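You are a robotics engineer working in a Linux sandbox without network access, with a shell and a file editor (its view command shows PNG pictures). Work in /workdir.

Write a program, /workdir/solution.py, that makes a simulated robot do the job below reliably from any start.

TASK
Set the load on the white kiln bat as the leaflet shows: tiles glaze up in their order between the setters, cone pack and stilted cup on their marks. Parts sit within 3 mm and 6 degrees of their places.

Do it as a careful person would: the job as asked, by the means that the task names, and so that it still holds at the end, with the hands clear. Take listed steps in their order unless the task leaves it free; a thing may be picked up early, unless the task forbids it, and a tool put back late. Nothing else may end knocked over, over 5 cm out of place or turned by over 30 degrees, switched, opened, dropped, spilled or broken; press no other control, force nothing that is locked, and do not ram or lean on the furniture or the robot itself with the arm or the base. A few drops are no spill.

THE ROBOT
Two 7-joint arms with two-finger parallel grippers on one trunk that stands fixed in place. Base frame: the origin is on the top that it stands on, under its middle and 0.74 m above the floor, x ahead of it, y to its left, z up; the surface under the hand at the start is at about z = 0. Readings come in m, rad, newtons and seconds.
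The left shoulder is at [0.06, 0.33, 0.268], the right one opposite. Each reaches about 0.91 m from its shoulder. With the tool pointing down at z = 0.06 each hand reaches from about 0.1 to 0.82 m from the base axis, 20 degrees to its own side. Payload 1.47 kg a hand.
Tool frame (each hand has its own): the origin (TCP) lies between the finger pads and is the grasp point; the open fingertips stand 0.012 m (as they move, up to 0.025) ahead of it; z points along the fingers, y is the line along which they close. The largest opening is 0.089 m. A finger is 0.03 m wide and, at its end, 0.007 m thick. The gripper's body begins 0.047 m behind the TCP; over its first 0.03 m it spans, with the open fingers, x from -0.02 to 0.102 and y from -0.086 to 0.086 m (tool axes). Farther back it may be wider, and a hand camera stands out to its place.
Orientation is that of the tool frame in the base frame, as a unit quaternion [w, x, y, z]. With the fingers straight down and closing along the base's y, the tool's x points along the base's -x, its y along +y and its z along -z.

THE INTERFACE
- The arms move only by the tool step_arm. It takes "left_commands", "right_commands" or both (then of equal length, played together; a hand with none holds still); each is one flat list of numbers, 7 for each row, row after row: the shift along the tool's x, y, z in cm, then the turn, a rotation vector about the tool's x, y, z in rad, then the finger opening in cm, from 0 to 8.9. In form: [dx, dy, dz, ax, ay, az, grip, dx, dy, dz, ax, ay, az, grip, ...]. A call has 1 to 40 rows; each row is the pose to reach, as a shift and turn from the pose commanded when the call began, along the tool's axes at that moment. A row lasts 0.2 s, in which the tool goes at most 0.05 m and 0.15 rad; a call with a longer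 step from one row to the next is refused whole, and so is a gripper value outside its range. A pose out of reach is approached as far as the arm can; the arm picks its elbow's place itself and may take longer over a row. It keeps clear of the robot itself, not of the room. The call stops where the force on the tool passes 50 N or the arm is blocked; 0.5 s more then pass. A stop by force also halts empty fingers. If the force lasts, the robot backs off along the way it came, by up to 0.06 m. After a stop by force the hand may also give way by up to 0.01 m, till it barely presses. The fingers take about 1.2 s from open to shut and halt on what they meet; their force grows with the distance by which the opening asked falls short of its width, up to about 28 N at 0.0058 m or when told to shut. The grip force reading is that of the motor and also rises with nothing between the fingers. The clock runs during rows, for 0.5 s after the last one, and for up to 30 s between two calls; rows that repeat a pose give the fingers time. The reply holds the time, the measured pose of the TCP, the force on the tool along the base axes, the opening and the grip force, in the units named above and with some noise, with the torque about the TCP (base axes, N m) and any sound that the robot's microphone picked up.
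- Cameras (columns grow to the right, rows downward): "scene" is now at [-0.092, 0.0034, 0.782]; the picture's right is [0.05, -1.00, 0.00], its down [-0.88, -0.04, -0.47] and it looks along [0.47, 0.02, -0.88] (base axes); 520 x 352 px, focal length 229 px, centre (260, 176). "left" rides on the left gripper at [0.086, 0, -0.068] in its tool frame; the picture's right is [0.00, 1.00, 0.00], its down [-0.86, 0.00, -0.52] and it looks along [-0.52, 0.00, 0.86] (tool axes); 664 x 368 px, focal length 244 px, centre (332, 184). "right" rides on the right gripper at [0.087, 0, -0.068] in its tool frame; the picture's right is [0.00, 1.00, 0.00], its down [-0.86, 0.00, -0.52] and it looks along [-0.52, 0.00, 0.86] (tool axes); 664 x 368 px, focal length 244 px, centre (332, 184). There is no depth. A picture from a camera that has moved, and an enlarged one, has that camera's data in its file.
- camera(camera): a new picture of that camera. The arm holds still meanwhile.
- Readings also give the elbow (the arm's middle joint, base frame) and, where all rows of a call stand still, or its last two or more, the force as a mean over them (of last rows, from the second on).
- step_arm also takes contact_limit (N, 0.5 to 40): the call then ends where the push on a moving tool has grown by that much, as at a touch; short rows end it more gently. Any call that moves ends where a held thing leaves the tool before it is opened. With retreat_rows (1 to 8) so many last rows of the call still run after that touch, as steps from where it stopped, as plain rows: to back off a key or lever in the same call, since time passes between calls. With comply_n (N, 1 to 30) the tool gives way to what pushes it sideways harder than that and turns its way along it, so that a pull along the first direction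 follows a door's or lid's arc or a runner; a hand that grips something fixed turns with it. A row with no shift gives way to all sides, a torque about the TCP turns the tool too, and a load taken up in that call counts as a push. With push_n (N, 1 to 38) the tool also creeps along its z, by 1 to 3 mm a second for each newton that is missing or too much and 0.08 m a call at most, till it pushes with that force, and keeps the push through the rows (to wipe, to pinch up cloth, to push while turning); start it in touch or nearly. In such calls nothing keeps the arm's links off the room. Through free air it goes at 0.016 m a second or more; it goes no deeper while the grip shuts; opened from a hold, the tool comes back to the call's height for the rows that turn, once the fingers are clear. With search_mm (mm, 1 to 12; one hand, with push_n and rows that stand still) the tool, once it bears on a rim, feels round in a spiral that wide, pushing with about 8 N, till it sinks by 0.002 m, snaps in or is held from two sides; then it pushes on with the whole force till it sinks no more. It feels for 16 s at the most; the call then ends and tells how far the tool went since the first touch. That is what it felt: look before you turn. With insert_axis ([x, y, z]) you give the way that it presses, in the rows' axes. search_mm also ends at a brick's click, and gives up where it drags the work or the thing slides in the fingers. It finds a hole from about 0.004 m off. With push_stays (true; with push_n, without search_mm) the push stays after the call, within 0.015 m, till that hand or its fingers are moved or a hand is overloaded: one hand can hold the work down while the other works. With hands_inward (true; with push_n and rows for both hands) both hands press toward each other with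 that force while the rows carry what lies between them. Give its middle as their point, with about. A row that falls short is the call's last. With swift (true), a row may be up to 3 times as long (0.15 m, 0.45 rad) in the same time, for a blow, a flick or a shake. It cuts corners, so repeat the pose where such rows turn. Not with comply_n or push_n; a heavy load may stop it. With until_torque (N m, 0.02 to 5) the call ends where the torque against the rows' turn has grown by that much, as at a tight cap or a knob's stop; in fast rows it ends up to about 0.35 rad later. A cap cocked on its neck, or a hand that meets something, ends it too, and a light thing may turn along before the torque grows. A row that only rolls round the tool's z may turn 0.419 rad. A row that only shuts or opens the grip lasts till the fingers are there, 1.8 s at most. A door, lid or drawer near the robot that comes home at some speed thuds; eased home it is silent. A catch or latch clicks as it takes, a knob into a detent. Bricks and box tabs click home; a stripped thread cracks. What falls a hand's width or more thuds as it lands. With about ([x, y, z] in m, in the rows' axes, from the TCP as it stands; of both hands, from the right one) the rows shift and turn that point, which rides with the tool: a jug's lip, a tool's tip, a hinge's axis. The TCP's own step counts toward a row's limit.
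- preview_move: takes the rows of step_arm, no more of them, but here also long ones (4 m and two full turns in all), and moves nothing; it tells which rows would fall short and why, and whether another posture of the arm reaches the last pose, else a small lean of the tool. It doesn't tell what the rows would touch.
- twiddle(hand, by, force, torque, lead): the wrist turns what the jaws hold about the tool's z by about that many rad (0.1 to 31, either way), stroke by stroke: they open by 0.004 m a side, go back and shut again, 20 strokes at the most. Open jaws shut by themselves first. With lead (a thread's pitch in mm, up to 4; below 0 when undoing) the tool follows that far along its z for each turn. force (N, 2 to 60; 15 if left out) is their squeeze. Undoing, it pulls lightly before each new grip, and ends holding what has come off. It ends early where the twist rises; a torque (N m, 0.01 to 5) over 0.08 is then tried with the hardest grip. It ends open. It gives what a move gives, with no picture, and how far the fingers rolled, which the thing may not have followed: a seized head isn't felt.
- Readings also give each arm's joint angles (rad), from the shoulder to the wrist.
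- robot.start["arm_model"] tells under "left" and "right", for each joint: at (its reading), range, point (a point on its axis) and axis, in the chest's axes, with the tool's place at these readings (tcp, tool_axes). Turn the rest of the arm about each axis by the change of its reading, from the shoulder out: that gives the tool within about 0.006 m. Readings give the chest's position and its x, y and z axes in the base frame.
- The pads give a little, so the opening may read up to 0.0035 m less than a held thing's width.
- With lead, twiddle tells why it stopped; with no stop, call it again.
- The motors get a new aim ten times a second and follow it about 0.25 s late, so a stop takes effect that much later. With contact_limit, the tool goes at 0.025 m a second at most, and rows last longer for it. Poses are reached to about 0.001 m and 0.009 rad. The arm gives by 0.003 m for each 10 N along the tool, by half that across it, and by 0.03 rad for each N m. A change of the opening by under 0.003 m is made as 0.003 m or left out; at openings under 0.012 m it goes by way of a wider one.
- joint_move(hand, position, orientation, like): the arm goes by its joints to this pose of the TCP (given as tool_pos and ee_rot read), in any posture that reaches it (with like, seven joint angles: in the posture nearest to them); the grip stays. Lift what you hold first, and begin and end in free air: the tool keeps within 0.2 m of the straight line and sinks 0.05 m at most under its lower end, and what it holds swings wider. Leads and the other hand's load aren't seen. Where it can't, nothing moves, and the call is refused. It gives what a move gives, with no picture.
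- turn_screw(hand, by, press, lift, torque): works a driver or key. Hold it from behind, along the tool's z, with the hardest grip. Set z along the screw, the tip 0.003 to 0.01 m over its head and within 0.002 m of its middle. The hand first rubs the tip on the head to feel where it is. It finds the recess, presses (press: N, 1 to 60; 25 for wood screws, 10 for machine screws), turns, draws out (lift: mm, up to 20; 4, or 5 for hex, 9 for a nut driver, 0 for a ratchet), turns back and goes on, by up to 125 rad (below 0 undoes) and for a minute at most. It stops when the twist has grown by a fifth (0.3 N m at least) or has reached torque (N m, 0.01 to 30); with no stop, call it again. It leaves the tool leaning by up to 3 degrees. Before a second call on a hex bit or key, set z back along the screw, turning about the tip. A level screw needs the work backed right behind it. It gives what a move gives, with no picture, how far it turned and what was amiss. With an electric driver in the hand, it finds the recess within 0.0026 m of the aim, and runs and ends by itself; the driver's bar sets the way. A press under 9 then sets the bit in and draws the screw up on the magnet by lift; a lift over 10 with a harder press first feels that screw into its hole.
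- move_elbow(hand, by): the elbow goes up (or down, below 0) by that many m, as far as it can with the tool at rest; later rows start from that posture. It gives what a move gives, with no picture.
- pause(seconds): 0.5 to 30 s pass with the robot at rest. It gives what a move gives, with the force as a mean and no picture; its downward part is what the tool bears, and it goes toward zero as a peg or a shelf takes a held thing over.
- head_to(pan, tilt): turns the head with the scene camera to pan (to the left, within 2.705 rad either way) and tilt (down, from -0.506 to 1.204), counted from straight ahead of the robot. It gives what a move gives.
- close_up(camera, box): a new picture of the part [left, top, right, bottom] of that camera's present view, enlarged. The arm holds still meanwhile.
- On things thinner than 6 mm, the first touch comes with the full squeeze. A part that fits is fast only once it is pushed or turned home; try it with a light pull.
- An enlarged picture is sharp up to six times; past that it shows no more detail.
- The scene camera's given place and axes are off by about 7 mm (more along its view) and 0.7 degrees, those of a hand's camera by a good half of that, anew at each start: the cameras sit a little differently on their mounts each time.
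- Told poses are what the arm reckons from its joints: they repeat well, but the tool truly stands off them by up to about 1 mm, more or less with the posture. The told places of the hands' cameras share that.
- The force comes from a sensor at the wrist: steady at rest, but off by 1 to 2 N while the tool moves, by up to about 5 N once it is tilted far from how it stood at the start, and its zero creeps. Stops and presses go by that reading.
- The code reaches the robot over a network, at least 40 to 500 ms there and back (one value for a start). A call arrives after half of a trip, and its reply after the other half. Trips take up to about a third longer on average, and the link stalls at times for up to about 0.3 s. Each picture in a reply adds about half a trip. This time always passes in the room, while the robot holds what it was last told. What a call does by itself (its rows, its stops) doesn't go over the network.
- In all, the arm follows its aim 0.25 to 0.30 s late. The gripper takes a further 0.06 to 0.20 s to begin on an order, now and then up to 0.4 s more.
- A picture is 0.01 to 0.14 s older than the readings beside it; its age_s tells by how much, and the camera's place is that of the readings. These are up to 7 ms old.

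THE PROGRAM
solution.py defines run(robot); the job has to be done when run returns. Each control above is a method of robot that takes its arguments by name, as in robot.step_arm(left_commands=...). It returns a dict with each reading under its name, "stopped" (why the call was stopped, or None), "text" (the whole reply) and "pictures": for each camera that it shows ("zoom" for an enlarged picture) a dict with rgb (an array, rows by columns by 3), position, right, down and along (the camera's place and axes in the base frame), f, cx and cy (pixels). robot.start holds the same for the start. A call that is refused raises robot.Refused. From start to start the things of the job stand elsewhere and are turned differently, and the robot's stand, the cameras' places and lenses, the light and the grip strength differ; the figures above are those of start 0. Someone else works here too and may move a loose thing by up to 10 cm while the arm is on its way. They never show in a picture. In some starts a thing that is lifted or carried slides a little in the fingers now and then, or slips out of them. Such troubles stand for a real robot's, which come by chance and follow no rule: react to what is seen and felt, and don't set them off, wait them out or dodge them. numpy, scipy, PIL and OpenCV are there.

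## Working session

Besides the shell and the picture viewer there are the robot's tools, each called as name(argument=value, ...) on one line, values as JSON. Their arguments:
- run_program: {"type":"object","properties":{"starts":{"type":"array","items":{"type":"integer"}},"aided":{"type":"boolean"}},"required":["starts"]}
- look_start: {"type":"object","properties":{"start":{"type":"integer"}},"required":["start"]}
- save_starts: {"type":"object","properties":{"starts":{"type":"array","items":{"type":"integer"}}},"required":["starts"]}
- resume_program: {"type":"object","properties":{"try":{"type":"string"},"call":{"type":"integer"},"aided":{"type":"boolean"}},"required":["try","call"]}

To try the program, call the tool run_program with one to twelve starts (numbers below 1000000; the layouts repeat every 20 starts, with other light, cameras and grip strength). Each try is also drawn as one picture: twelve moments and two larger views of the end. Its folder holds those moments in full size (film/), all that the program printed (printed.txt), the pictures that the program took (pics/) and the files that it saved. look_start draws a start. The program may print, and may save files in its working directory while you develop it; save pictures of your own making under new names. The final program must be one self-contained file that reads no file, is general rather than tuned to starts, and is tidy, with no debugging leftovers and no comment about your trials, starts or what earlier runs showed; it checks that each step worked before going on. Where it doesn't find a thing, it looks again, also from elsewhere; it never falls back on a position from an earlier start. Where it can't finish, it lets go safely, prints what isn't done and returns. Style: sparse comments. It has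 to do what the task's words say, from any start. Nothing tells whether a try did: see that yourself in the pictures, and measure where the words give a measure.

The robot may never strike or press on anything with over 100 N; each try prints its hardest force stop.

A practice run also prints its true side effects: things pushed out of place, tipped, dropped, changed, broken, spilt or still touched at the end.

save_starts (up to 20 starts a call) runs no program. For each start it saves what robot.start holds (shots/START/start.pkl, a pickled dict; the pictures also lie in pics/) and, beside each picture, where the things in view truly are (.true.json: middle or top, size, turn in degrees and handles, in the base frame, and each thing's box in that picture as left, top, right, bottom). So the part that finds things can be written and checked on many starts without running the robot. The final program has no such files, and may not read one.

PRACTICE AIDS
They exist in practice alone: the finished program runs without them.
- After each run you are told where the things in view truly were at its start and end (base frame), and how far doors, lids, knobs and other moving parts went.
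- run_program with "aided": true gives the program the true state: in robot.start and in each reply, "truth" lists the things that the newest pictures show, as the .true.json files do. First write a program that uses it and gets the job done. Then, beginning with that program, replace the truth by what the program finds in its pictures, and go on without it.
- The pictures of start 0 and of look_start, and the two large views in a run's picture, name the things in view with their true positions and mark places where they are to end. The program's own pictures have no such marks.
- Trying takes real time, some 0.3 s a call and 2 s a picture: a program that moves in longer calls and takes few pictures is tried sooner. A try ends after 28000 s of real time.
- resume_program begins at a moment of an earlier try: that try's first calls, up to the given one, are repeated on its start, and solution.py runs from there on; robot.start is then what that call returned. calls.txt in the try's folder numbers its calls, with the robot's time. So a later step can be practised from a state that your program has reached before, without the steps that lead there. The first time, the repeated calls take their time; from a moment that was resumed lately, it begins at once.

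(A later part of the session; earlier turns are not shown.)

run_program(starts=[2,3,5,6,8,10,12,13], aided=true)

```text
start 2: the program ran to its end; ended at 406 s after 221 calls; force stops 0; side effects: none; picture: runs/011_start2/film.png
truly, at the start (base frame, m): test kiln bat middle [0.312, 0.121, 0.022], turned -90.0 degrees; blue unfired tile middle [0.452, 0.002, 0.026], turned -90.0 degrees; tile setter middle [0.294, 0.361, 0.035], turned -86.0 degrees; yellow unfired tile middle [0.452, 0.082, 0.026], turned -90.0 degrees; tile setter middle [0.424, 0.372, 0.035], turned -96.0 degrees; green unfired tile middle [0.451, 0.242, 0.026], turned -90.0 degrees; tile setter middle [0.297, -0.119, 0.035], turned -85.0 degrees; pink unfired tile middle [0.451, 0.162, 0.026], turned -90.0 degrees; witness cone pack middle [0.463, -0.083, 0.041], turned -90.0 degrees; three point stilt middle [0.396, -0.085, 0.02], turned 60.0 degrees; teal unfired cup middle [0.437, -0.186, 0.036], turned 8.0 degrees; kiln load ware board middle [0.364, 0.121, 0.01], turned -90.0 degrees; kiln load leaflet middle [0.637, 0.158, 0.133], turned -92.0 degrees; teal t-shirt middle [0.318, -0.365, 0.035], its own corners (two of the hem, then the upper outer ends) [[0.238, -0.359, 0.002], [0.317, -0.339, 0.001], [0.336, -0.463, 0.001], [0.258, -0.291, 0.003]], the middle of its top edge [0.411, -0.417, 0.002], 18% lying open
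truly, at the end (base frame, m): test kiln bat middle [0.312, 0.121, 0.022], turned -90.0 degrees; blue unfired tile middle [0.311, 0.176, 0.034], turned -89.0 degrees; tile setter middle [0.312, 0.176, 0.045], turned -90.0 degrees; yellow unfired tile middle [0.311, 0.176, 0.07], turned -90.0 degrees; tile setter middle [0.312, 0.176, 0.081], turned -90.0 degrees; green unfired tile middle [0.312, 0.176, 0.106], turned -90.0 degrees; tile setter middle [0.311, 0.175, 0.117], turned -90.0 degrees; pink unfired tile middle [0.311, 0.176, 0.142], turned -90.0 degrees; witness cone pack middle [0.348, 0.053, 0.057], turned -90.0 degrees; three point stilt middle [0.286, 0.056, 0.036], turned 30.0 degrees; teal unfired cup middle [0.288, 0.052, 0.067], turned 10.0 degrees; blue towel middle [0.377, 0.591, 0.019], its own corners [[0.434, 0.673, 0.001], [0.484, 0.526, 0.002], [0.388, 0.516, 0.029], [0.263, 0.631, 0.001]], 25% lying open; folded teal t-shirt middle [0.155, -0.618, 0.031], turned -89.0 degrees; teal t-shirt middle [0.318, -0.365, 0.035], its own corners (two of the hem, then the upper outer ends) [[0.238, -0.359, 0.002], [0.317, -0.339, 0.001], [0.336, -0.463, 0.001], [0.258, -0.291, 0.003]], the middle of its top edge [0.411, -0.417, 0.002], 18% lying open; folded teal t-shirt middle [0.164, -0.613, 0.01], turned -91.0 degrees
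The load is set.
calls 221 sim 406s real 217s

start 3: the program ran to its end; ended at 407 s after 226 calls; force stops 0; side effects: none; picture: runs/011_start3/film.png
truly, at the start (base frame, m): test kiln bat middle [0.301, 0.021, 0.022], turned -91.0 degrees; blue unfired tile middle [0.439, -0.101, 0.026], turned -91.0 degrees; tile setter middle [0.289, 0.261, 0.035], turned -87.0 degrees; yellow unfired tile middle [0.441, -0.021, 0.026], turned -91.0 degrees; tile setter middle [0.429, 0.31, 0.035], turned 24.0 degrees; green unfired tile middle [0.443, 0.139, 0.026], turned -91.0 degrees; tile setter middle [0.282, -0.218, 0.035], turned -86.0 degrees; pink unfired tile middle [0.442, 0.059, 0.026], turned -91.0 degrees; witness cone pack middle [0.443, -0.171, 0.041], turned -78.0 degrees; three point stilt middle [0.379, -0.185, 0.02], turned -91.0 degrees; teal unfired cup middle [0.424, -0.271, 0.036], turned -91.0 degrees; kiln load leaflet middle [0.625, 0.018, 0.133], turned -92.0 degrees; kiln load ware board middle [0.353, 0.02, 0.01], turned -91.0 degrees; teal t-shirt middle [0.318, -0.465, 0.035], its own corners (two of the hem, then the upper outer ends) [[0.238, -0.459, 0.002], [0.317, -0.439, 0.001], [0.336, -0.563, 0.001], [0.258, -0.391, 0.003]], the middle of its top edge [0.411, -0.517, 0.002], 18% lying open; blue towel middle [0.377, 0.491, 0.019], its own corners [[0.434, 0.573, 0.001], [0.484, 0.426, 0.002], [0.388, 0.416, 0.029], [0.263, 0.531, 0.001]], 25% lying open
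truly, at the end (base frame, m): test kiln bat middle [0.301, 0.021, 0.022], turned -91.0 degrees; blue unfired tile middle [0.302, 0.076, 0.034], turned -91.0 degrees; tile setter middle [0.303, 0.076, 0.045], turned -91.0 degrees; yellow unfired tile middle [0.302, 0.077, 0.07], turned -92.0 degrees; tile setter middle [0.303, 0.076, 0.081], turned -91.0 degrees; green unfired tile middle [0.303, 0.076, 0.106], turned -91.0 degrees; tile setter middle [0.302, 0.076, 0.117], turned -91.0 degrees; pink unfired tile middle [0.302, 0.076, 0.142], turned -91.0 degrees; witness cone pack middle [0.337, -0.048, 0.057], turned -91.0 degrees; three point stilt middle [0.281, -0.046, 0.036], turned -91.0 degrees; teal unfired cup middle [0.276, -0.046, 0.067], turned -77.0 degrees; teal t-shirt middle [0.318, -0.465, 0.035], its own corners (two of the hem, then the upper outer ends) [[0.238, -0.459, 0.002], [0.317, -0.439, 0.001], [0.336, -0.563, 0.001], [0.258, -0.391, 0.003]], the middle of its top edge [0.411, -0.517, 0.002], 18% lying open; blue towel middle [0.377, 0.491, 0.019], its own corners [[0.434, 0.573, 0.001], [0.484, 0.426, 0.002], [0.388, 0.416, 0.029], [0.263, 0.531, 0.001]], 25% lying open; folded teal t-shirt middle [0.155, -0.718, 0.031], turned -89.0 degrees; folded teal t-shirt middle [0.164, -0.713, 0.01], turned -91.0 degrees
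green tile: it slipped out of the fingers
The load is set.
calls 226 sim 407s real 223s

start 5: the program ran to its end; ended at 359 s after 203 calls; force stops 0; side effects: none; picture: runs/011_start5/film.png
truly, at the start (base frame, m): test kiln bat middle [0.307, 0.13, 0.022], turned -92.0 degrees; blue unfired tile middle [0.442, 0.005, 0.026], turned -92.0 degrees; tile setter middle [0.301, 0.371, 0.035], turned -88.0 degrees; yellow unfired tile middle [0.446, 0.085, 0.026], turned -92.0 degrees; tile setter middle [0.452, 0.418, 0.035], turned -15.0 degrees; green unfired tile middle [0.452, 0.245, 0.026], turned -92.0 degrees; tile setter middle [0.282, -0.109, 0.035], turned -87.0 degrees; pink unfired tile middle [0.449, 0.165, 0.026], turned -92.0 degrees; witness cone pack middle [0.449, -0.08, 0.041], turned -92.0 degrees; three point stilt middle [0.38, -0.078, 0.02], turned -92.0 degrees; teal unfired cup middle [0.423, -0.164, 0.036], turned -92.0 degrees; kiln load leaflet middle [0.627, 0.088, 0.133], turned -89.0 degrees; kiln load ware board middle [0.359, 0.128, 0.01], turned -92.0 degrees
truly, at the end (base frame, m): test kiln bat middle [0.307, 0.13, 0.022], turned -92.0 degrees; blue unfired tile middle [0.31, 0.186, 0.034], turned -92.0 degrees; tile setter middle [0.31, 0.185, 0.045], turned -92.0 degrees; yellow unfired tile middle [0.31, 0.185, 0.07], turned -92.0 degrees; tile setter middle [0.309, 0.185, 0.081], turned -92.0 degrees; green unfired tile middle [0.309, 0.185, 0.106], turned -92.0 degrees; tile setter middle [0.31, 0.184, 0.117], turned -93.0 degrees; pink unfired tile middle [0.309, 0.185, 0.142], turned -92.0 degrees; witness cone pack middle [0.34, 0.061, 0.057], turned -93.0 degrees; teal unfired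 cup middle [0.281, 0.063, 0.067], turned -95.0 degrees; blue towel middle [0.377, 0.591, 0.019], its own corners [[0.434, 0.673, 0.001], [0.484, 0.526, 0.002], [0.388, 0.516, 0.029], [0.263, 0.631, 0.001]], 25% lying open; folded teal t-shirt middle [0.155, -0.618, 0.031], turned -89.0 degrees; teal t-shirt middle [0.318, -0.365, 0.035], its own corners (two of the hem, then the upper outer ends) [[0.238, -0.359, 0.002], [0.317, -0.339, 0.001], [0.336, -0.463, 0.001], [0.258, -0.292, 0.003]], the middle of its top edge [0.411, -0.417, 0.002], 18% lying open; folded teal t-shirt middle [0.163, -0.613, 0.01], turned -91.0 degrees
The load is set.
calls 203 sim 359s real 195s

start 6: the program ran to its end; ended at 359 s after 208 calls; force stops 0; side effects: none; picture: runs/011_start6/film.png
truly, at the start (base frame, m): test kiln bat middle [0.298, 0.025, 0.022], turned -90.0 degrees; blue unfired tile middle [0.438, -0.095, 0.026], turned -90.0 degrees; tile setter middle [0.267, 0.262, 0.035], turned -72.0 degrees; yellow unfired tile middle [0.438, -0.015, 0.026], turned -90.0 degrees; tile setter middle [0.415, 0.248, 0.035], turned -23.0 degrees; green unfired tile middle [0.438, 0.145, 0.026], turned -90.0 degrees; tile setter middle [0.282, -0.215, 0.035], turned -85.0 degrees; pink unfired tile middle [0.438, 0.065, 0.026], turned -90.0 degrees; witness cone pack middle [0.448, -0.18, 0.041], turned -90.0 degrees; three point stilt middle [0.379, -0.18, 0.02], turned -90.0 degrees; teal unfired cup middle [0.425, -0.265, 0.036], turned -90.0 degrees; kiln load leaflet middle [0.617, 0.025, 0.133], turned -87.0 degrees; kiln load ware board middle [0.35, 0.025, 0.01], turned -90.0 degrees; blue towel middle [0.377, 0.491, 0.019], its own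 corners [[0.434, 0.573, 0.001], [0.484, 0.426, 0.002], [0.388, 0.416, 0.029], [0.263, 0.531, 0.001]], 25% lying open; teal t-shirt middle [0.318, -0.465, 0.035], its own corners (two of the hem, then the upper outer ends) [[0.238, -0.459, 0.002], [0.317, -0.439, 0.001], [0.336, -0.563, 0.001], [0.258, -0.392, 0.003]], the middle of its top edge [0.411, -0.517, 0.002], 18% lying open
truly, at the end (base frame, m): test kiln bat middle [0.298, 0.025, 0.022], turned -90.0 degrees; blue unfired tile middle [0.298, 0.08, 0.034], turned -90.0 degrees; tile setter middle [0.298, 0.08, 0.045], turned -90.0 degrees; yellow unfired tile middle [0.298, 0.08, 0.07], turned -90.0 degrees; tile setter middle [0.298, 0.08, 0.081], turned -90.0 degrees; green unfired tile middle [0.298, 0.08, 0.106], turned -90.0 degrees; tile setter middle [0.298, 0.079, 0.117], turned -90.0 degrees; pink unfired tile middle [0.298, 0.079, 0.142], turned -90.0 degrees; witness cone pack middle [0.334, -0.044, 0.057], turned -91.0 degrees; three point stilt middle [0.278, -0.043, 0.036], turned -90.0 degrees; teal unfired cup middle [0.274, -0.043, 0.067], turned -91.0 degrees; teal t-shirt middle [0.318, -0.465, 0.035], its own corners (two of the hem, then the upper outer ends) [[0.238, -0.459, 0.002], [0.317, -0.439, 0.001], [0.336, -0.563, 0.001], [0.258, -0.392, 0.003]], the middle of its top edge [0.411, -0.517, 0.002], 18% lying open; blue towel middle [0.377, 0.491, 0.019], its own corners [[0.434, 0.573, 0.001], [0.484, 0.426, 0.002], [0.388, 0.416, 0.029], [0.263, 0.531, 0.001]], 25% lying open; folded teal t-shirt middle [0.155, -0.718, 0.031], turned -89.0 degrees; folded teal t-shirt middle [0.163, -0.713, 0.01], turned -91.0 degrees
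The load is set.
calls 208 sim 359s real 198s

start 8: the program ran to its end; ended at 410 s after 215 calls; force stops 0; side effects: none; picture: runs/011_start8/film.png
truly, at the start (base frame, m): test kiln bat middle [0.299, 0.018, 0.022], turned -93.0 degrees; blue unfired tile middle [0.433, -0.108, 0.026], turned -93.0 degrees; tile setter middle [0.294, 0.259, 0.035], turned -89.0 degrees; yellow unfired tile middle [0.437, -0.028, 0.026], turned -93.0 degrees; tile setter middle [0.428, 0.297, 0.035], turned 13.0 degrees; green unfired tile middle [0.444, 0.132, 0.026], turned -93.0 degrees; tile setter middle [0.272, -0.221, 0.035], turned -88.0 degrees; pink unfired tile middle [0.44, 0.052, 0.026], turned -93.0 degrees; witness cone pack middle [0.439, -0.194, 0.041], turned -93.0 degrees; three point stilt middle [0.37, -0.19, 0.02], turned -93.0 degrees; teal unfired cup middle [0.401, -0.291, 0.036], turned 128.0 degrees; kiln load leaflet middle [0.638, 0.015, 0.133], turned -90.0 degrees; kiln load ware board middle [0.351, 0.016, 0.01], turned -93.0 degrees
truly, at the end (base frame, m): test kiln bat middle [0.299, 0.018, 0.022], turned -93.0 degrees; blue unfired tile middle [0.301, 0.073, 0.034], turned -93.0 degrees; tile setter middle [0.302, 0.073, 0.045], turned -92.0 degrees; yellow unfired tile middle [0.302, 0.074, 0.07], turned -93.0 degrees; tile setter middle [0.301, 0.072, 0.081], turned -92.0 degrees; green unfired tile middle [0.301, 0.073, 0.106], turned -93.0 degrees; tile setter middle [0.301, 0.073, 0.117], turned -92.0 degrees; pink unfired tile middle [0.302, 0.073, 0.142], turned -93.0 degrees; witness cone pack middle [0.332, -0.052, 0.057], turned -93.0 degrees; three point stilt middle [0.276, -0.049,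 0.036], turned -93.0 degrees; teal unfired cup middle [0.272, -0.048, 0.067], turned 140.0 degrees; teal t-shirt middle [0.318, -0.465, 0.035], its own corners (two of the hem, then the upper outer ends) [[0.238, -0.459, 0.002], [0.317, -0.439, 0.001], [0.336, -0.563, 0.001], [0.258, -0.391, 0.003]], the middle of its top edge [0.411, -0.517, 0.002], 18% lying open; blue towel middle [0.377, 0.491, 0.019], its own corners [[0.434, 0.573, 0.001], [0.484, 0.426, 0.002], [0.388, 0.416, 0.029], [0.263, 0.531, 0.001]], 25% lying open; folded teal t-shirt middle [0.155, -0.718, 0.031], turned -89.0 degrees; folded teal t-shirt middle [0.164, -0.713, 0.01], turned -91.0 degrees
The load is set.
calls 215 sim 410s real 214s

start 10: the program ran to its end; ended at 446 s after 229 calls; force stops 0; side effects: none; picture: runs/011_start10/film.png
truly, at the start (base frame, m): test kiln bat middle [0.29, -0.034, 0.022], turned -89.0 degrees; blue unfired tile middle [0.432, -0.151, 0.026], turned -89.0 degrees; tile setter middle [0.27, 0.206, 0.035], turned -85.0 degrees; yellow unfired tile middle [0.431, -0.071, 0.026], turned -89.0 degrees; tile setter middle [0.4, 0.218, 0.035], turned -95.0 degrees; green unfired tile middle [0.428, 0.088, 0.026], turned -89.0 degrees; tile setter middle [0.278, -0.274, 0.035], turned -84.0 degrees; pink unfired tile middle [0.429, 0.008, 0.026], turned -89.0 degrees; witness cone pack middle [0.444, -0.236, 0.041], turned -89.0 degrees; three point stilt middle [0.375, -0.238, 0.02], turned -89.0 degrees; teal unfired cup middle [0.422, -0.322, 0.036], turned -89.0 degrees; teal t-shirt middle [0.318, -0.515, 0.035], its own corners (two of the hem, then the upper outer ends) [[0.238, -0.509, 0.002], [0.317, -0.489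, 0.001], [0.336, -0.613, 0.001], [0.258, -0.442, 0.003]], the middle of its top edge [0.411, -0.567, 0.002], 18% lying open; folded teal t-shirt middle [0.155, -0.768, 0.031], turned -89.0 degrees; folded teal t-shirt middle [0.163, -0.763, 0.01], turned -91.0 degrees; kiln load ware board middle [0.342, -0.033, 0.01], turned -89.0 degrees; kiln load leaflet middle [0.624, -0.08, 0.133], turned -85.0 degrees
truly, at the end (base frame, m): test kiln bat middle [0.29, -0.034, 0.022], turned -89.0 degrees; blue unfired tile middle [0.289, 0.02, 0.034], turned -89.0 degrees; tile setter middle [0.29, 0.022, 0.045], turned -89.0 degrees; yellow unfired tile middle [0.289, 0.022, 0.07], turned -89.0 degrees; tile setter middle [0.289, 0.021, 0.081], turned -89.0 degrees; green unfired tile middle [0.289, 0.021, 0.106], turned -179.0 degrees; tile setter middle [0.289, 0.02, 0.117], turned -88.0 degrees; pink unfired tile middle [0.289, 0.021, 0.142], turned -89.0 degrees; witness cone pack middle [0.327, -0.102, 0.057], turned -88.0 degrees; three point stilt middle [0.271, -0.102, 0.036], turned -89.0 degrees; teal unfired cup middle [0.268, -0.103, 0.067], turned -83.0 degrees; teal t-shirt middle [0.318, -0.515, 0.035], its own corners (two of the hem, then the upper outer ends) [[0.238, -0.509, 0.002], [0.317, -0.489, 0.001], [0.336, -0.613, 0.001], [0.258, -0.442, 0.003]], the middle of its top edge [0.411, -0.567, 0.002], 18% lying open; blue towel middle [0.377, 0.441, 0.019], its own corners [[0.434, 0.523, 0.001], [0.484, 0.376, 0.002], [0.388, 0.366, 0.029], [0.263, 0.481, 0.001]], 25% lying open; folded teal t-shirt middle [0.155, -0.768, 0.031], turned -89.0 degrees; folded teal t-shirt middle [0.163, -0.763, 0.01], turned -91.0 degrees
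green tile: it slipped out of the fingers
The load is set.
calls 229 sim 446s real 237s

start 12: the program ran to its end; ended at 382 s after 214 calls; force stops 0; side effects: none; picture: runs/011_start12/film.png
truly, at the start (base frame, m): test kiln bat middle [0.258, -0.024, 0.022], turned -88.0 degrees; blue unfired tile middle [0.402, -0.139, 0.026], turned -88.0 degrees; tile setter middle [0.233, 0.215, 0.035], turned -84.0 degrees; yellow unfired tile middle [0.399, -0.059, 0.026], turned -88.0 degrees; tile setter middle [0.374, 0.262, 0.035], turned 165.0 degrees; green unfired tile middle [0.393, 0.101, 0.026], turned -88.0 degrees; tile setter middle [0.25, -0.265, 0.035], turned -83.0 degrees; pink unfired tile middle [0.396, 0.021, 0.026], turned -88.0 degrees; witness cone pack middle [0.415, -0.224, 0.041], turned -88.0 degrees; three point stilt middle [0.346, -0.226, 0.02], turned -88.0 degrees; teal unfired cup middle [0.395, -0.309, 0.036], turned -88.0 degrees; kiln load leaflet middle [0.58, -0.107, 0.133], turned -90.0 degrees; kiln load ware board middle [0.31, -0.022, 0.01], turned -88.0 degrees; teal t-shirt middle [0.268, -0.515, 0.035], its own corners (two of the hem, then the upper outer ends) [[0.188, -0.509, 0.002], [0.267, -0.489, 0.001], [0.286, -0.613, 0.001], [0.208, -0.441, 0.003]], the middle of its top edge [0.361, -0.567, 0.002], 18% lying open
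truly, at the end (base frame, m): test kiln bat middle [0.258, -0.024, 0.022], turned -88.0 degrees; blue unfired tile middle [0.256, 0.03, 0.034], turned -88.0 degrees; tile setter middle [0.256, 0.031, 0.045], turned -88.0 degrees; yellow unfired tile middle [0.256, 0.031, 0.07], turned -88.0 degrees; tile setter middle [0.255, 0.03, 0.081], turned 92.0 degrees; green unfired tile middle [0.255, 0.031, 0.106], turned -88.0 degrees; tile setter middle [0.256, 0.03, 0.117], turned -88.0 degrees; pink unfired tile middle [0.256, 0.031, 0.142], turned -88.0 degrees; witness cone pack middle [0.296, -0.091, 0.057], turned -87.0 degrees; three point stilt middle [0.24, -0.092, 0.036], turned -88.0 degrees; teal unfired cup middle [0.236, -0.092, 0.067], turned -71.0 degrees; teal t-shirt middle [0.268, -0.515, 0.035], its own corners (two of the hem, then the upper outer ends) [[0.188, -0.509, 0.002], [0.267, -0.489, 0.001], [0.286, -0.613, 0.001], [0.208, -0.441, 0.003]], the middle of its top edge [0.361, -0.567, 0.002], 18% lying open; blue towel middle [0.327, 0.441, 0.019], its own corners [[0.384, 0.523, 0.001], [0.434, 0.376, 0.002], [0.338, 0.366, 0.029], [0.213, 0.481, 0.001]], 25% lying open; folded teal t-shirt middle [0.105, -0.768, 0.031], turned -89.0 degrees; folded teal t-shirt middle [0.114, -0.763, 0.01], turned -91.0 degrees
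The load is set.
calls 214 sim 382s real 219s

start 13: the program ran to its end; ended at 388 s after 214 calls; force stops 0; side effects: none; picture: runs/011_start13/film.png
truly, at the start (base frame, m): test kiln bat middle [0.305, 0.134, 0.022], turned -88.0 degrees; blue unfired tile middle [0.448, 0.018, 0.026], turned -88.0 degrees; tile setter middle [0.283, 0.374, 0.035], turned -84.0 degrees; yellow unfired tile middle [0.446, 0.098, 0.026], turned -88.0 degrees; tile setter middle [0.422, 0.369, 0.035], turned -141.0 degrees; green unfired tile middle [0.442, 0.258, 0.026], turned -88.0 degrees; tile setter middle [0.295, -0.106, 0.035], turned -83.0 degrees; pink unfired tile middle [0.444, 0.178, 0.026], turned -88.0 degrees; witness cone pack middle [0.46, -0.067, 0.041], turned -88.0 degrees; three point stilt middle [0.391, -0.069, 0.02], turned -88.0 degrees; teal unfired cup middle [0.439, -0.171, 0.036], turned -133.0 degrees; kiln load ware board middle [0.357, 0.136, 0.01], turned -88.0 degrees; kiln load leaflet middle [0.631, 0.11, 0.133], turned -88.0 degrees; teal t-shirt middle [0.318, -0.365, 0.035], its own corners (two of the hem, then the upper outer ends) [[0.238, -0.359, 0.002], [0.317, -0.339, 0.001], [0.336, -0.463, 0.001], [0.258, -0.291, 0.003]], the middle of its top edge [0.411, -0.417, 0.002], 18% lying open
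truly, at the end (base frame, m): test kiln bat middle [0.305, 0.134, 0.022], turned -88.0 degrees; blue unfired tile middle [0.303, 0.19, 0.034], turned -89.0 degrees; tile setter middle [0.304, 0.189, 0.045], turned -88.0 degrees; yellow unfired tile middle [0.303, 0.189, 0.07], turned -89.0 degrees; tile setter middle [0.303, 0.188, 0.081], turned 92.0 degrees; green unfired tile middle [0.303, 0.19, 0.106], turned -89.0 degrees; tile setter middle [0.304, 0.189, 0.117], turned -88.0 degrees; pink unfired tile middle [0.303, 0.189, 0.142], turned -88.0 degrees; witness cone pack middle [0.342, 0.067, 0.057], turned -88.0 degrees; teal unfired cup middle [0.283, 0.065, 0.067], turned -130.0 degrees; blue towel middle [0.377, 0.591, 0.019], its own corners [[0.434, 0.673, 0.001], [0.484, 0.526, 0.002], [0.388, 0.516, 0.029], [0.263, 0.631, 0.001]], 25% lying open; folded teal t-shirt middle [0.155, -0.618, 0.031], turned -89.0 degrees; teal t-shirt middle [0.318, -0.365, 0.035], its own corners (two of the hem, then the upper outer ends) [[0.238, -0.359, 0.002], [0.317, -0.339, 0.001], [0.336, -0.463, 0.001], [0.258, -0.291, 0.003]], the middle of its top edge [0.411, -0.417, 0.002], 18% lying open; folded teal t-shirt middle [0.164, -0.613, 0.01], turned -91.0 degrees
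The load is set.
calls 214 sim 388s real 209s
```

```bash
cd /workdir; ls; ls dev; wc -l dev/p*.py; cat build.sh; cat dev/rep.sh
```

```text
__pycache__
build.sh
dev
lay.py
lay.txt
pics
runs
shots
solution.py
start0
bundle.py
col.py
dbg.py
kin.py
lib0.py
lib1.py
meas.py
meas2.py
mont.py
p1_geom.py
p2_parts.py
p3_vision.py
p4_arm.py
p5_job.py
rep.sh
t1.py
t10.py
t11.py
t12.py
t13.py
t14.py
t15.py
t2.py
t3.py
t4.py
t5.py
t6.py
t7.py
t8.py
t9.py
x_collect.py
x_exp1.py
x_log.py
  146 dev/p1_geom.py
  151 dev/p2_parts.py
  287 dev/p3_vision.py
  193 dev/p4_arm.py
  672 dev/p5_job.py
 1449 total
#!/bin/bash
cd /workdir; if [ "$1" = final ]; then cat dev/p[0-9]_*.py > solution.py; else cat dev/p[0-9]_*.py dev/x_log.py > solution.py; fi; python3 -m py_compile solution.py && wc -l solution.py
#!/bin/bash
cd /workdir; for d in $(ls -d runs/$1_start* | sort -t t -k3 -n); do echo "== $d $(grep SEAT $d/log.txt | grep -oE 'err [0-9.]+mm' | cut -c5-7 | tr '\n' ' ')"; grep -E "NEWPOS|PREVIEW|ELBOW|REFUSED|SOUND|\] +! attempt|< lower False|< refresh.*\+[0-9][0-9]|> detour|fell short" $d/log.txt | cut -c1-${2:-170}; done
```

```bash
cd /workdir; cat dev/p1_geom.py dev/p2_parts.py
```

```text
"""Sets a test firing load on the kiln bat, in the order of the leaflet."""
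import functools
import itertools
import re

import cv2
import numpy as np
from scipy.optimize import least_squares
from scipy.spatial.transform import Rotation

MM = 1e-3
DEG = np.pi / 180
inv = np.linalg.inv
norm = np.linalg.norm


# ---------------------------------------------------------------- geometry

def rot(v):
    return cv2.Rodrigues(np.array(v, float))[0]


def rotvec(R):
    return Rotation.from_matrix(R[:3, :3]).as_rotvec()


def frame(p=(0, 0, 0), R=None):
    T = np.eye(4)
    T[:3, 3] = p
    if R is not None:
        T[:3, :3] = R
    return T


def flat(x, y, z, yaw=0.0):
    return frame((x, y, z), rot((0, 0, yaw)))


def twist(v):
    return frame(v[:3], rot(v[3:]))


def untwist(T):
    return np.r_[T[:3, 3], rotvec(T)]


def lifted(T, dz):
    return frame((0, 0, dz)) @ T


def apply(T, points):
    return np.asarray(points) @ T[:3, :3].T + T[:3, 3]


def yaw_of(T):
    return np.arctan2(T[1, 0] - T[2, 2] * T[0, 1], T[0, 0] + T[2, 2] * T[1, 1])


def tilt_of(T):
    return np.arccos(np.clip(T[2, 2], -1, 1))


def levelled(T, z=None):
    return flat(T[0, 3], T[1, 3], T[2, 3] if z is None else z, yaw_of(T))


def wrap(a, period=2 * np.pi):
    return (a + period / 2) % period - period / 2


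def apart(A, B):
    return norm(A[:2, 3] - B[:2, 3])


def alike(A, B, distance, angle):
    v = untwist(inv(A) @ B)
    return norm(v[:3]) < distance and norm(v[3:]) < angle


def ring(r, z, x=0, y=0, n=32, phase=0.0):
    """Points of a level circle; given in mm, returned in m, as in the next two."""
    a = phase + np.arange(n) * 2 * np.pi / n
    return np.c_[x + r * np.cos(a), y + r * np.sin(a), np.full(n, z)] * MM


def grid(xs, ys, zs):
    return np.array(list(itertools.product(xs, ys, zs)), float) * MM


def slab(hx, hy, z0, z1, r, x=0):
    """Hull points of a box with rounded edges."""
    ball = np.array([d for d in itertools.product((0, 0.5, 1), repeat=3) if max(d) == 1])
    ball /= norm(ball, axis=1)[:, None]
    half = np.array([hx, hy, (z1 - z0) / 2]) - r
    corners = [np.array(s) * (half + r * ball) for s in itertools.product((-1, 1), repeat=3)]
    return (np.vstack(corners) + (x, 0, (z0 + z1) / 2)) * MM


def box(x0, x1, y0, y1, z0, z1, yaw=0.0):
    low, high = np.array([x0, y0, z0]) * MM, np.array([x1, y1, z1]) * MM
    return flat(0, 0, 0, yaw) @ frame((low + high) / 2), abs(high - low) / 2


def posed(T, boxes):
    return [(T @ B, half) for B, half in boxes]


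def clearance(points, boxes):
    """Least distance from the points to the boxes, below zero inside."""
    least = 1.0
    for B, half in boxes:
        q = abs((points - B[:3, 3]) @ B[:3, :3]) - half
        least = min(least, (norm(np.maximum(q, 0), axis=1) + np.minimum(q.max(1), 0)).min())
    return least


def rise_needed(points, boxes, margin):
    """How far the points have to go up to pass over the upright boxes."""
    rise = 0.0
    for B, half in boxes:
        over = (abs((points - B[:3, 3]) @ B[:3, :2]) < half[:2] + margin).all(1)
        if over.any():
            rise = max(rise, B[2, 3] + abs(B[2, :3]) @ half + margin - points[over, 2].min())
    return rise


def surface(boxes, step=6 * MM):
    clouds = []
    for B, half in boxes:
        axes = [np.linspace(-h, h, int(2 * h / step) + 2) for h in half]
        P = np.stack(np.meshgrid(*axes), -1).reshape(-1, 3)
        clouds.append(apply(B, P[(abs(P) > half - 1e-6).any(1)]))
    return np.vstack(clouds)


def hidden(eye, points, boxes):
    out = np.zeros(len(points), bool)
    for B, half in boxes:
        o = (eye - B[:3, 3]) @ B[:3, :3]
        d = (points - eye) @ B[:3, :3] + 1e-12
        a, b = (-half - o) / d, (half - o) / d
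        near, far = np.minimum(a, b).max(1), np.maximum(a, b).min(1)
        out |= (near < far) & (far > 0) & (near < 0.985)
    return out


# ---------------------------------------------------------------- the things

BOARD_TOP = 12 * MM
RAIL_TOP = 20 * MM
BAT_TOP = 28 * MM
TIER = 36 * MM
STILT_HEIGHT = 15 * MM
STACK_X, CONES_AT, CUP_AT = -55, (68, 36), (68, -24)
POSTS = list(itertools.product((-45, 45), (-36, 36)))
GLAZES = ('blue', 'yellow', 'green', 'pink')

# log(red / green), log(blue / green)
NEUTRAL = np.array([0.10, -0.18])
CHROMA = {'blue': (-0.28, 0.23), 'yellow': (0.24, -1.01), 'green': (-0.36, -0.53),
          'pink': (0.52, -0.04), 'teal': (-0.42, -0.14), 'red': (0.70, -0.40)}


class Outline:
    """A convex shape whose silhouette is an edge with more of `cue` inside it."""

    def __init__(self, points, cue, keep=None, main=True):
        self.points, self.cue, self.keep, self.main = points, cue, keep, main


class Part:
    """Origin under the middle, z up. Probes are (cue, points, wanted) for the coarse search."""

    def __init__(self, name, fold, height, outlines, probes, boxes, rest,
                 width=0.0, hold=(0, 0, 0), blinds=()):
        self.name, self.fold, self.height, self.rest = name, fold, height, rest
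        self.outlines, self.probes, self.boxes, self.blinds = outlines, probes, boxes, list(blinds)
        self.width, self.hold = width, np.array(hold) * MM
        self.cloud = surface(boxes)
        self.radius = norm(self.cloud[:, :2], axis=1).max()
        low, high = self.cloud.min(0) / MM, self.cloud.max(0) / MM
        self.bounds = box(*np.c_[low, high].ravel())
        self.corners = grid(*np.c_[low - 8, high + 8])

    def turns(self):
        n = self.fold or 24
        return [flat(0, 0, 0, 2 * np.pi * k / n) for k in range(n)]

    def turn(self, T):
        """The angle by which this pose turns the part, its symmetry aside."""
        return np.hypot(wrap(yaw_of(T), 2 * np.pi / self.fold) if self.fold else 0, tilt_of(T))


def ribs(x, z):
    return [box(x + s * 26.5, x + s * 30.5, -20, 20, z, z + 3) for s in (-1, 1)]


def make_bat():
    holes = [(STACK_X + x, y) for x, y in POSTS]
    mark = grid((CONES_AT[0] - 32.4, CONES_AT[0] + 32.4), (CONES_AT[1] - 15, CONES_AT[1] + 15), (0.6,))
    outlines = [Outline(grid((-124.9, 124.9), (-68, 68), (-16, 0)), 'light', lambda P: P[:, 2] > -1e-5),
                Outline(ring(30.4, 0.6, *CUP_AT, n=48), 'line'), Outline(mark, 'line')]
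    outlines += [Outline(ring(5.5, 0, *h), 'dark') for h in holes]
    outlines += [Outline(grid((STACK_X + s * 26.5, STACK_X + s * 30.7), (-20, 20), (0, 2.5)), 'any', main=False)
                 for s in (-1, 1)]
    inside = np.vstack([grid(range(-119, 120, 34), (-62, 62), (0,)), grid((-119, 119, 15), (-20, 20), (0,))])
    outside = np.vstack([grid(range(-119, 120, 34), (-78, 76), (0,)), grid((-134, 134), (-50, 0, 50), (0,))])
    marks = np.vstack([ring(30.8, 0, *CUP_AT, n=12), grid((45, 68, 91), (20.7, 51.3), (0,))])
    probes = [('white', inside, True), ('white', outside, False), ('trace', marks, True)]
    boxes = [box(-125, 125, -68, 68, -16, 0)] + ribs(STACK_X, 0)
    return Part('kiln bat', 1, 0.0, outlines, probes, boxes, (BAT_TOP,))


def make_tile(glaze):
    probes = [(glaze, grid((-20, 0, 20), (-20, 0, 20), (12,)), True),
              (glaze, np.vstack([grid((-31, 31), (-20, 0, 20), (10,)), grid((-20, 0, 20), (-31, 31), (10,))]), False),
              (glaze, ring(46, 10, n=12), False)]
    return Part(glaze + ' tile', 4, 12 * MM, [Outline(slab(24.9, 24.9, 4.75, 12, 1.1), glaze)], probes,
                [box(-25, 25, -25, 25, 0, 12)], (RAIL_TOP, BOARD_TOP), 50 * MM, (0, 0, 2))


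def make_setter():
    outlines = [Outline(ring(5.5, 36, *p), 'dark') for p in POSTS]
    outlines += [Outline(np.vstack([ring(9.5, 36, *p), ring(9.5, 1, *p)]), 'any',
                         lambda P: (P[:, 2] > 35 * MM) & (abs(P[:, 1]) > 31 * MM), False) for p in POSTS]
    outlines += [Outline(slab(52, 24.9, 25, 36, 1.2), 'any', lambda P: abs(P[:, 0]) < 30 * MM, False),
                 Outline(slab(52.8, 27, 25, 36, 1.2), 'any', lambda P: abs(P[:, 1]) < 21 * MM, False)]
    probes = [('spot', ring(1.5, 36, *p, n=3), True) for p in POSTS]
    plate = grid((-42, -15, 15, 42), (-15, 15), (36,))
    probes += [('tan', plate, True), ('spot', plate, False)]
    boxes = [box(-53, 53, -25, 25, 25, 36)] + ribs(0, 36)
    boxes += [box(x - 9.5, x + 9.5, y - 9.5, y + 9.5, 0, 36) for x, y in POSTS]
    boxes += [box(x - 4, x + 4, y - 4, y + 4, -6, 0) for x, y in POSTS]
    return Part('setter', 2, 39 * MM, outlines, probes, boxes, (BOARD_TOP + 6 * MM,), 50 * MM, (0, 0, 19))


def make_cones():
    outlines = [Outline(slab(27.8, 11, 0, 16, 3.5), 'red')]
    blinds = []
    for x in (-18, 0, 18):
        cone = np.vstack([ring(8, 16, x, n=3, phase=90 * DEG), ring(1.7, 58, x, n=3, phase=90 * DEG)])
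        outlines.append(Outline(cone, 'any', main=False))
        blinds += [box(x - w, x + w, -0.6 * w, 1.15 * w, z, z + 10.5)
                   for z, w in ((16, 6.7), (26.5, 5.5), (37, 4.3), (47.5, 3.1))]
    rim = np.vstack([grid((-24, -9, 9, 24), (-8, 8), (14,))])
    around = np.vstack([grid((-20, 0, 20), (-20, 20), (8,)), grid((-37, 37), (0,), (8,))])
    return Part('cone pack', 1, 58 * MM, outlines, [('red', rim, True), ('red', around, False)],
                [box(-28, 28, -11, 11, 0, 16)] + blinds, (BOARD_TOP,), 22 * MM, (0, 0, 2.5), blinds)


def make_stilt():
    outlines, probes, boxes = [], [], []
    for a in (90 * DEG, 210 * DEG, 330 * DEG):
        x, y = 17 * np.cos(a), 17 * np.sin(a)
        outlines.append(Outline(np.vstack([ring(3.35, 10, x, y), ring(1.25, 15, x, y)]), 'dark'))
        outlines.append(Outline(apply(flat(0, 0, 0, a), slab(12.8, 5.35, 0, 10, 1.5, 12.8)), 'any',
                                lambda P: (norm(P[:, :2], axis=1) > 13 * MM) & (P[:, 2] > 6 * MM), False))
        probes.append(('spot', ring(0.7, 12, x, y, n=3), True))
        boxes.append(box(0, 26, -5.5, 5.5, 0, 15, a))
    probes += [('tan', ring(5, 10, n=6), True), ('spot', ring(5, 10, n=6), False)]
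    return Part('stilt', 3, STILT_HEIGHT, outlines, probes, boxes, (BOARD_TOP,), 41 * MM, (0, 5.5, 1.8))


def make_cup():
    wall = np.vstack([ring(r, z, n=48) for r, z in ((23.8, 0), (26.9, 13.3), (26.9, 47.3))])
    outlines = [Outline(wall, 'teal'), Outline(ring(23.4, 47.3, n=48), 'any', main=False)]
    probes = [('teal', ring(24.5, 48, n=12), True), ('teal', ring(36, 36, n=12), False)]
    boxes = [box(-25.5, 25.5, -10.5, 10.5, 0, 48, a * DEG) for a in (0, 45, 90, 135)]
    return Part('cup', 0, 48 * MM, outlines, probes, boxes, (BOARD_TOP,), 51 * MM, (0, 0, 26))


BAT, SETTER, CONES, STILT, CUP = make_bat(), make_setter(), make_cones(), make_stilt(), make_cup()
TILES = {glaze: make_tile(glaze) for glaze in GLAZES}


def tip_reach(gap):
    """How far the fingertips stand ahead of the TCP at this opening."""
    return np.sqrt(0.055 ** 2 - (gap / 2 - 0.009) ** 2) - 0.030


def finger_boxes(gap):
    g, t = gap / 2 / MM, tip_reach(gap) / MM
    layers = ((15, 0, 6.5, 0, 8), (15, 0, 12, 8, 43), (15, 0, 20, 43, 52),
              (15, 0, 28, 52, 60), (15, 0, 38, 60, 68), (12, 0, 46, 68, 95))
    return [box(-w, w, s * (g + a), s * (g + b), t - high, t - low)
            for s in (-1, 1) for w, a, b, low, high in layers]


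BODY = [box(-24, 32, -55, 55, -85, -45), box(-38, 38, -55, 55, -230, -85),
        box(-61, -38, -22, 22, -135, -88), box(32, 104, -24, 24, -130, -47)]


@functools.lru_cache(None)
def hand_cloud(gap):
    return np.vstack([surface(finger_boxes(gap), 8 * MM), surface(BODY, 12 * MM)])
```

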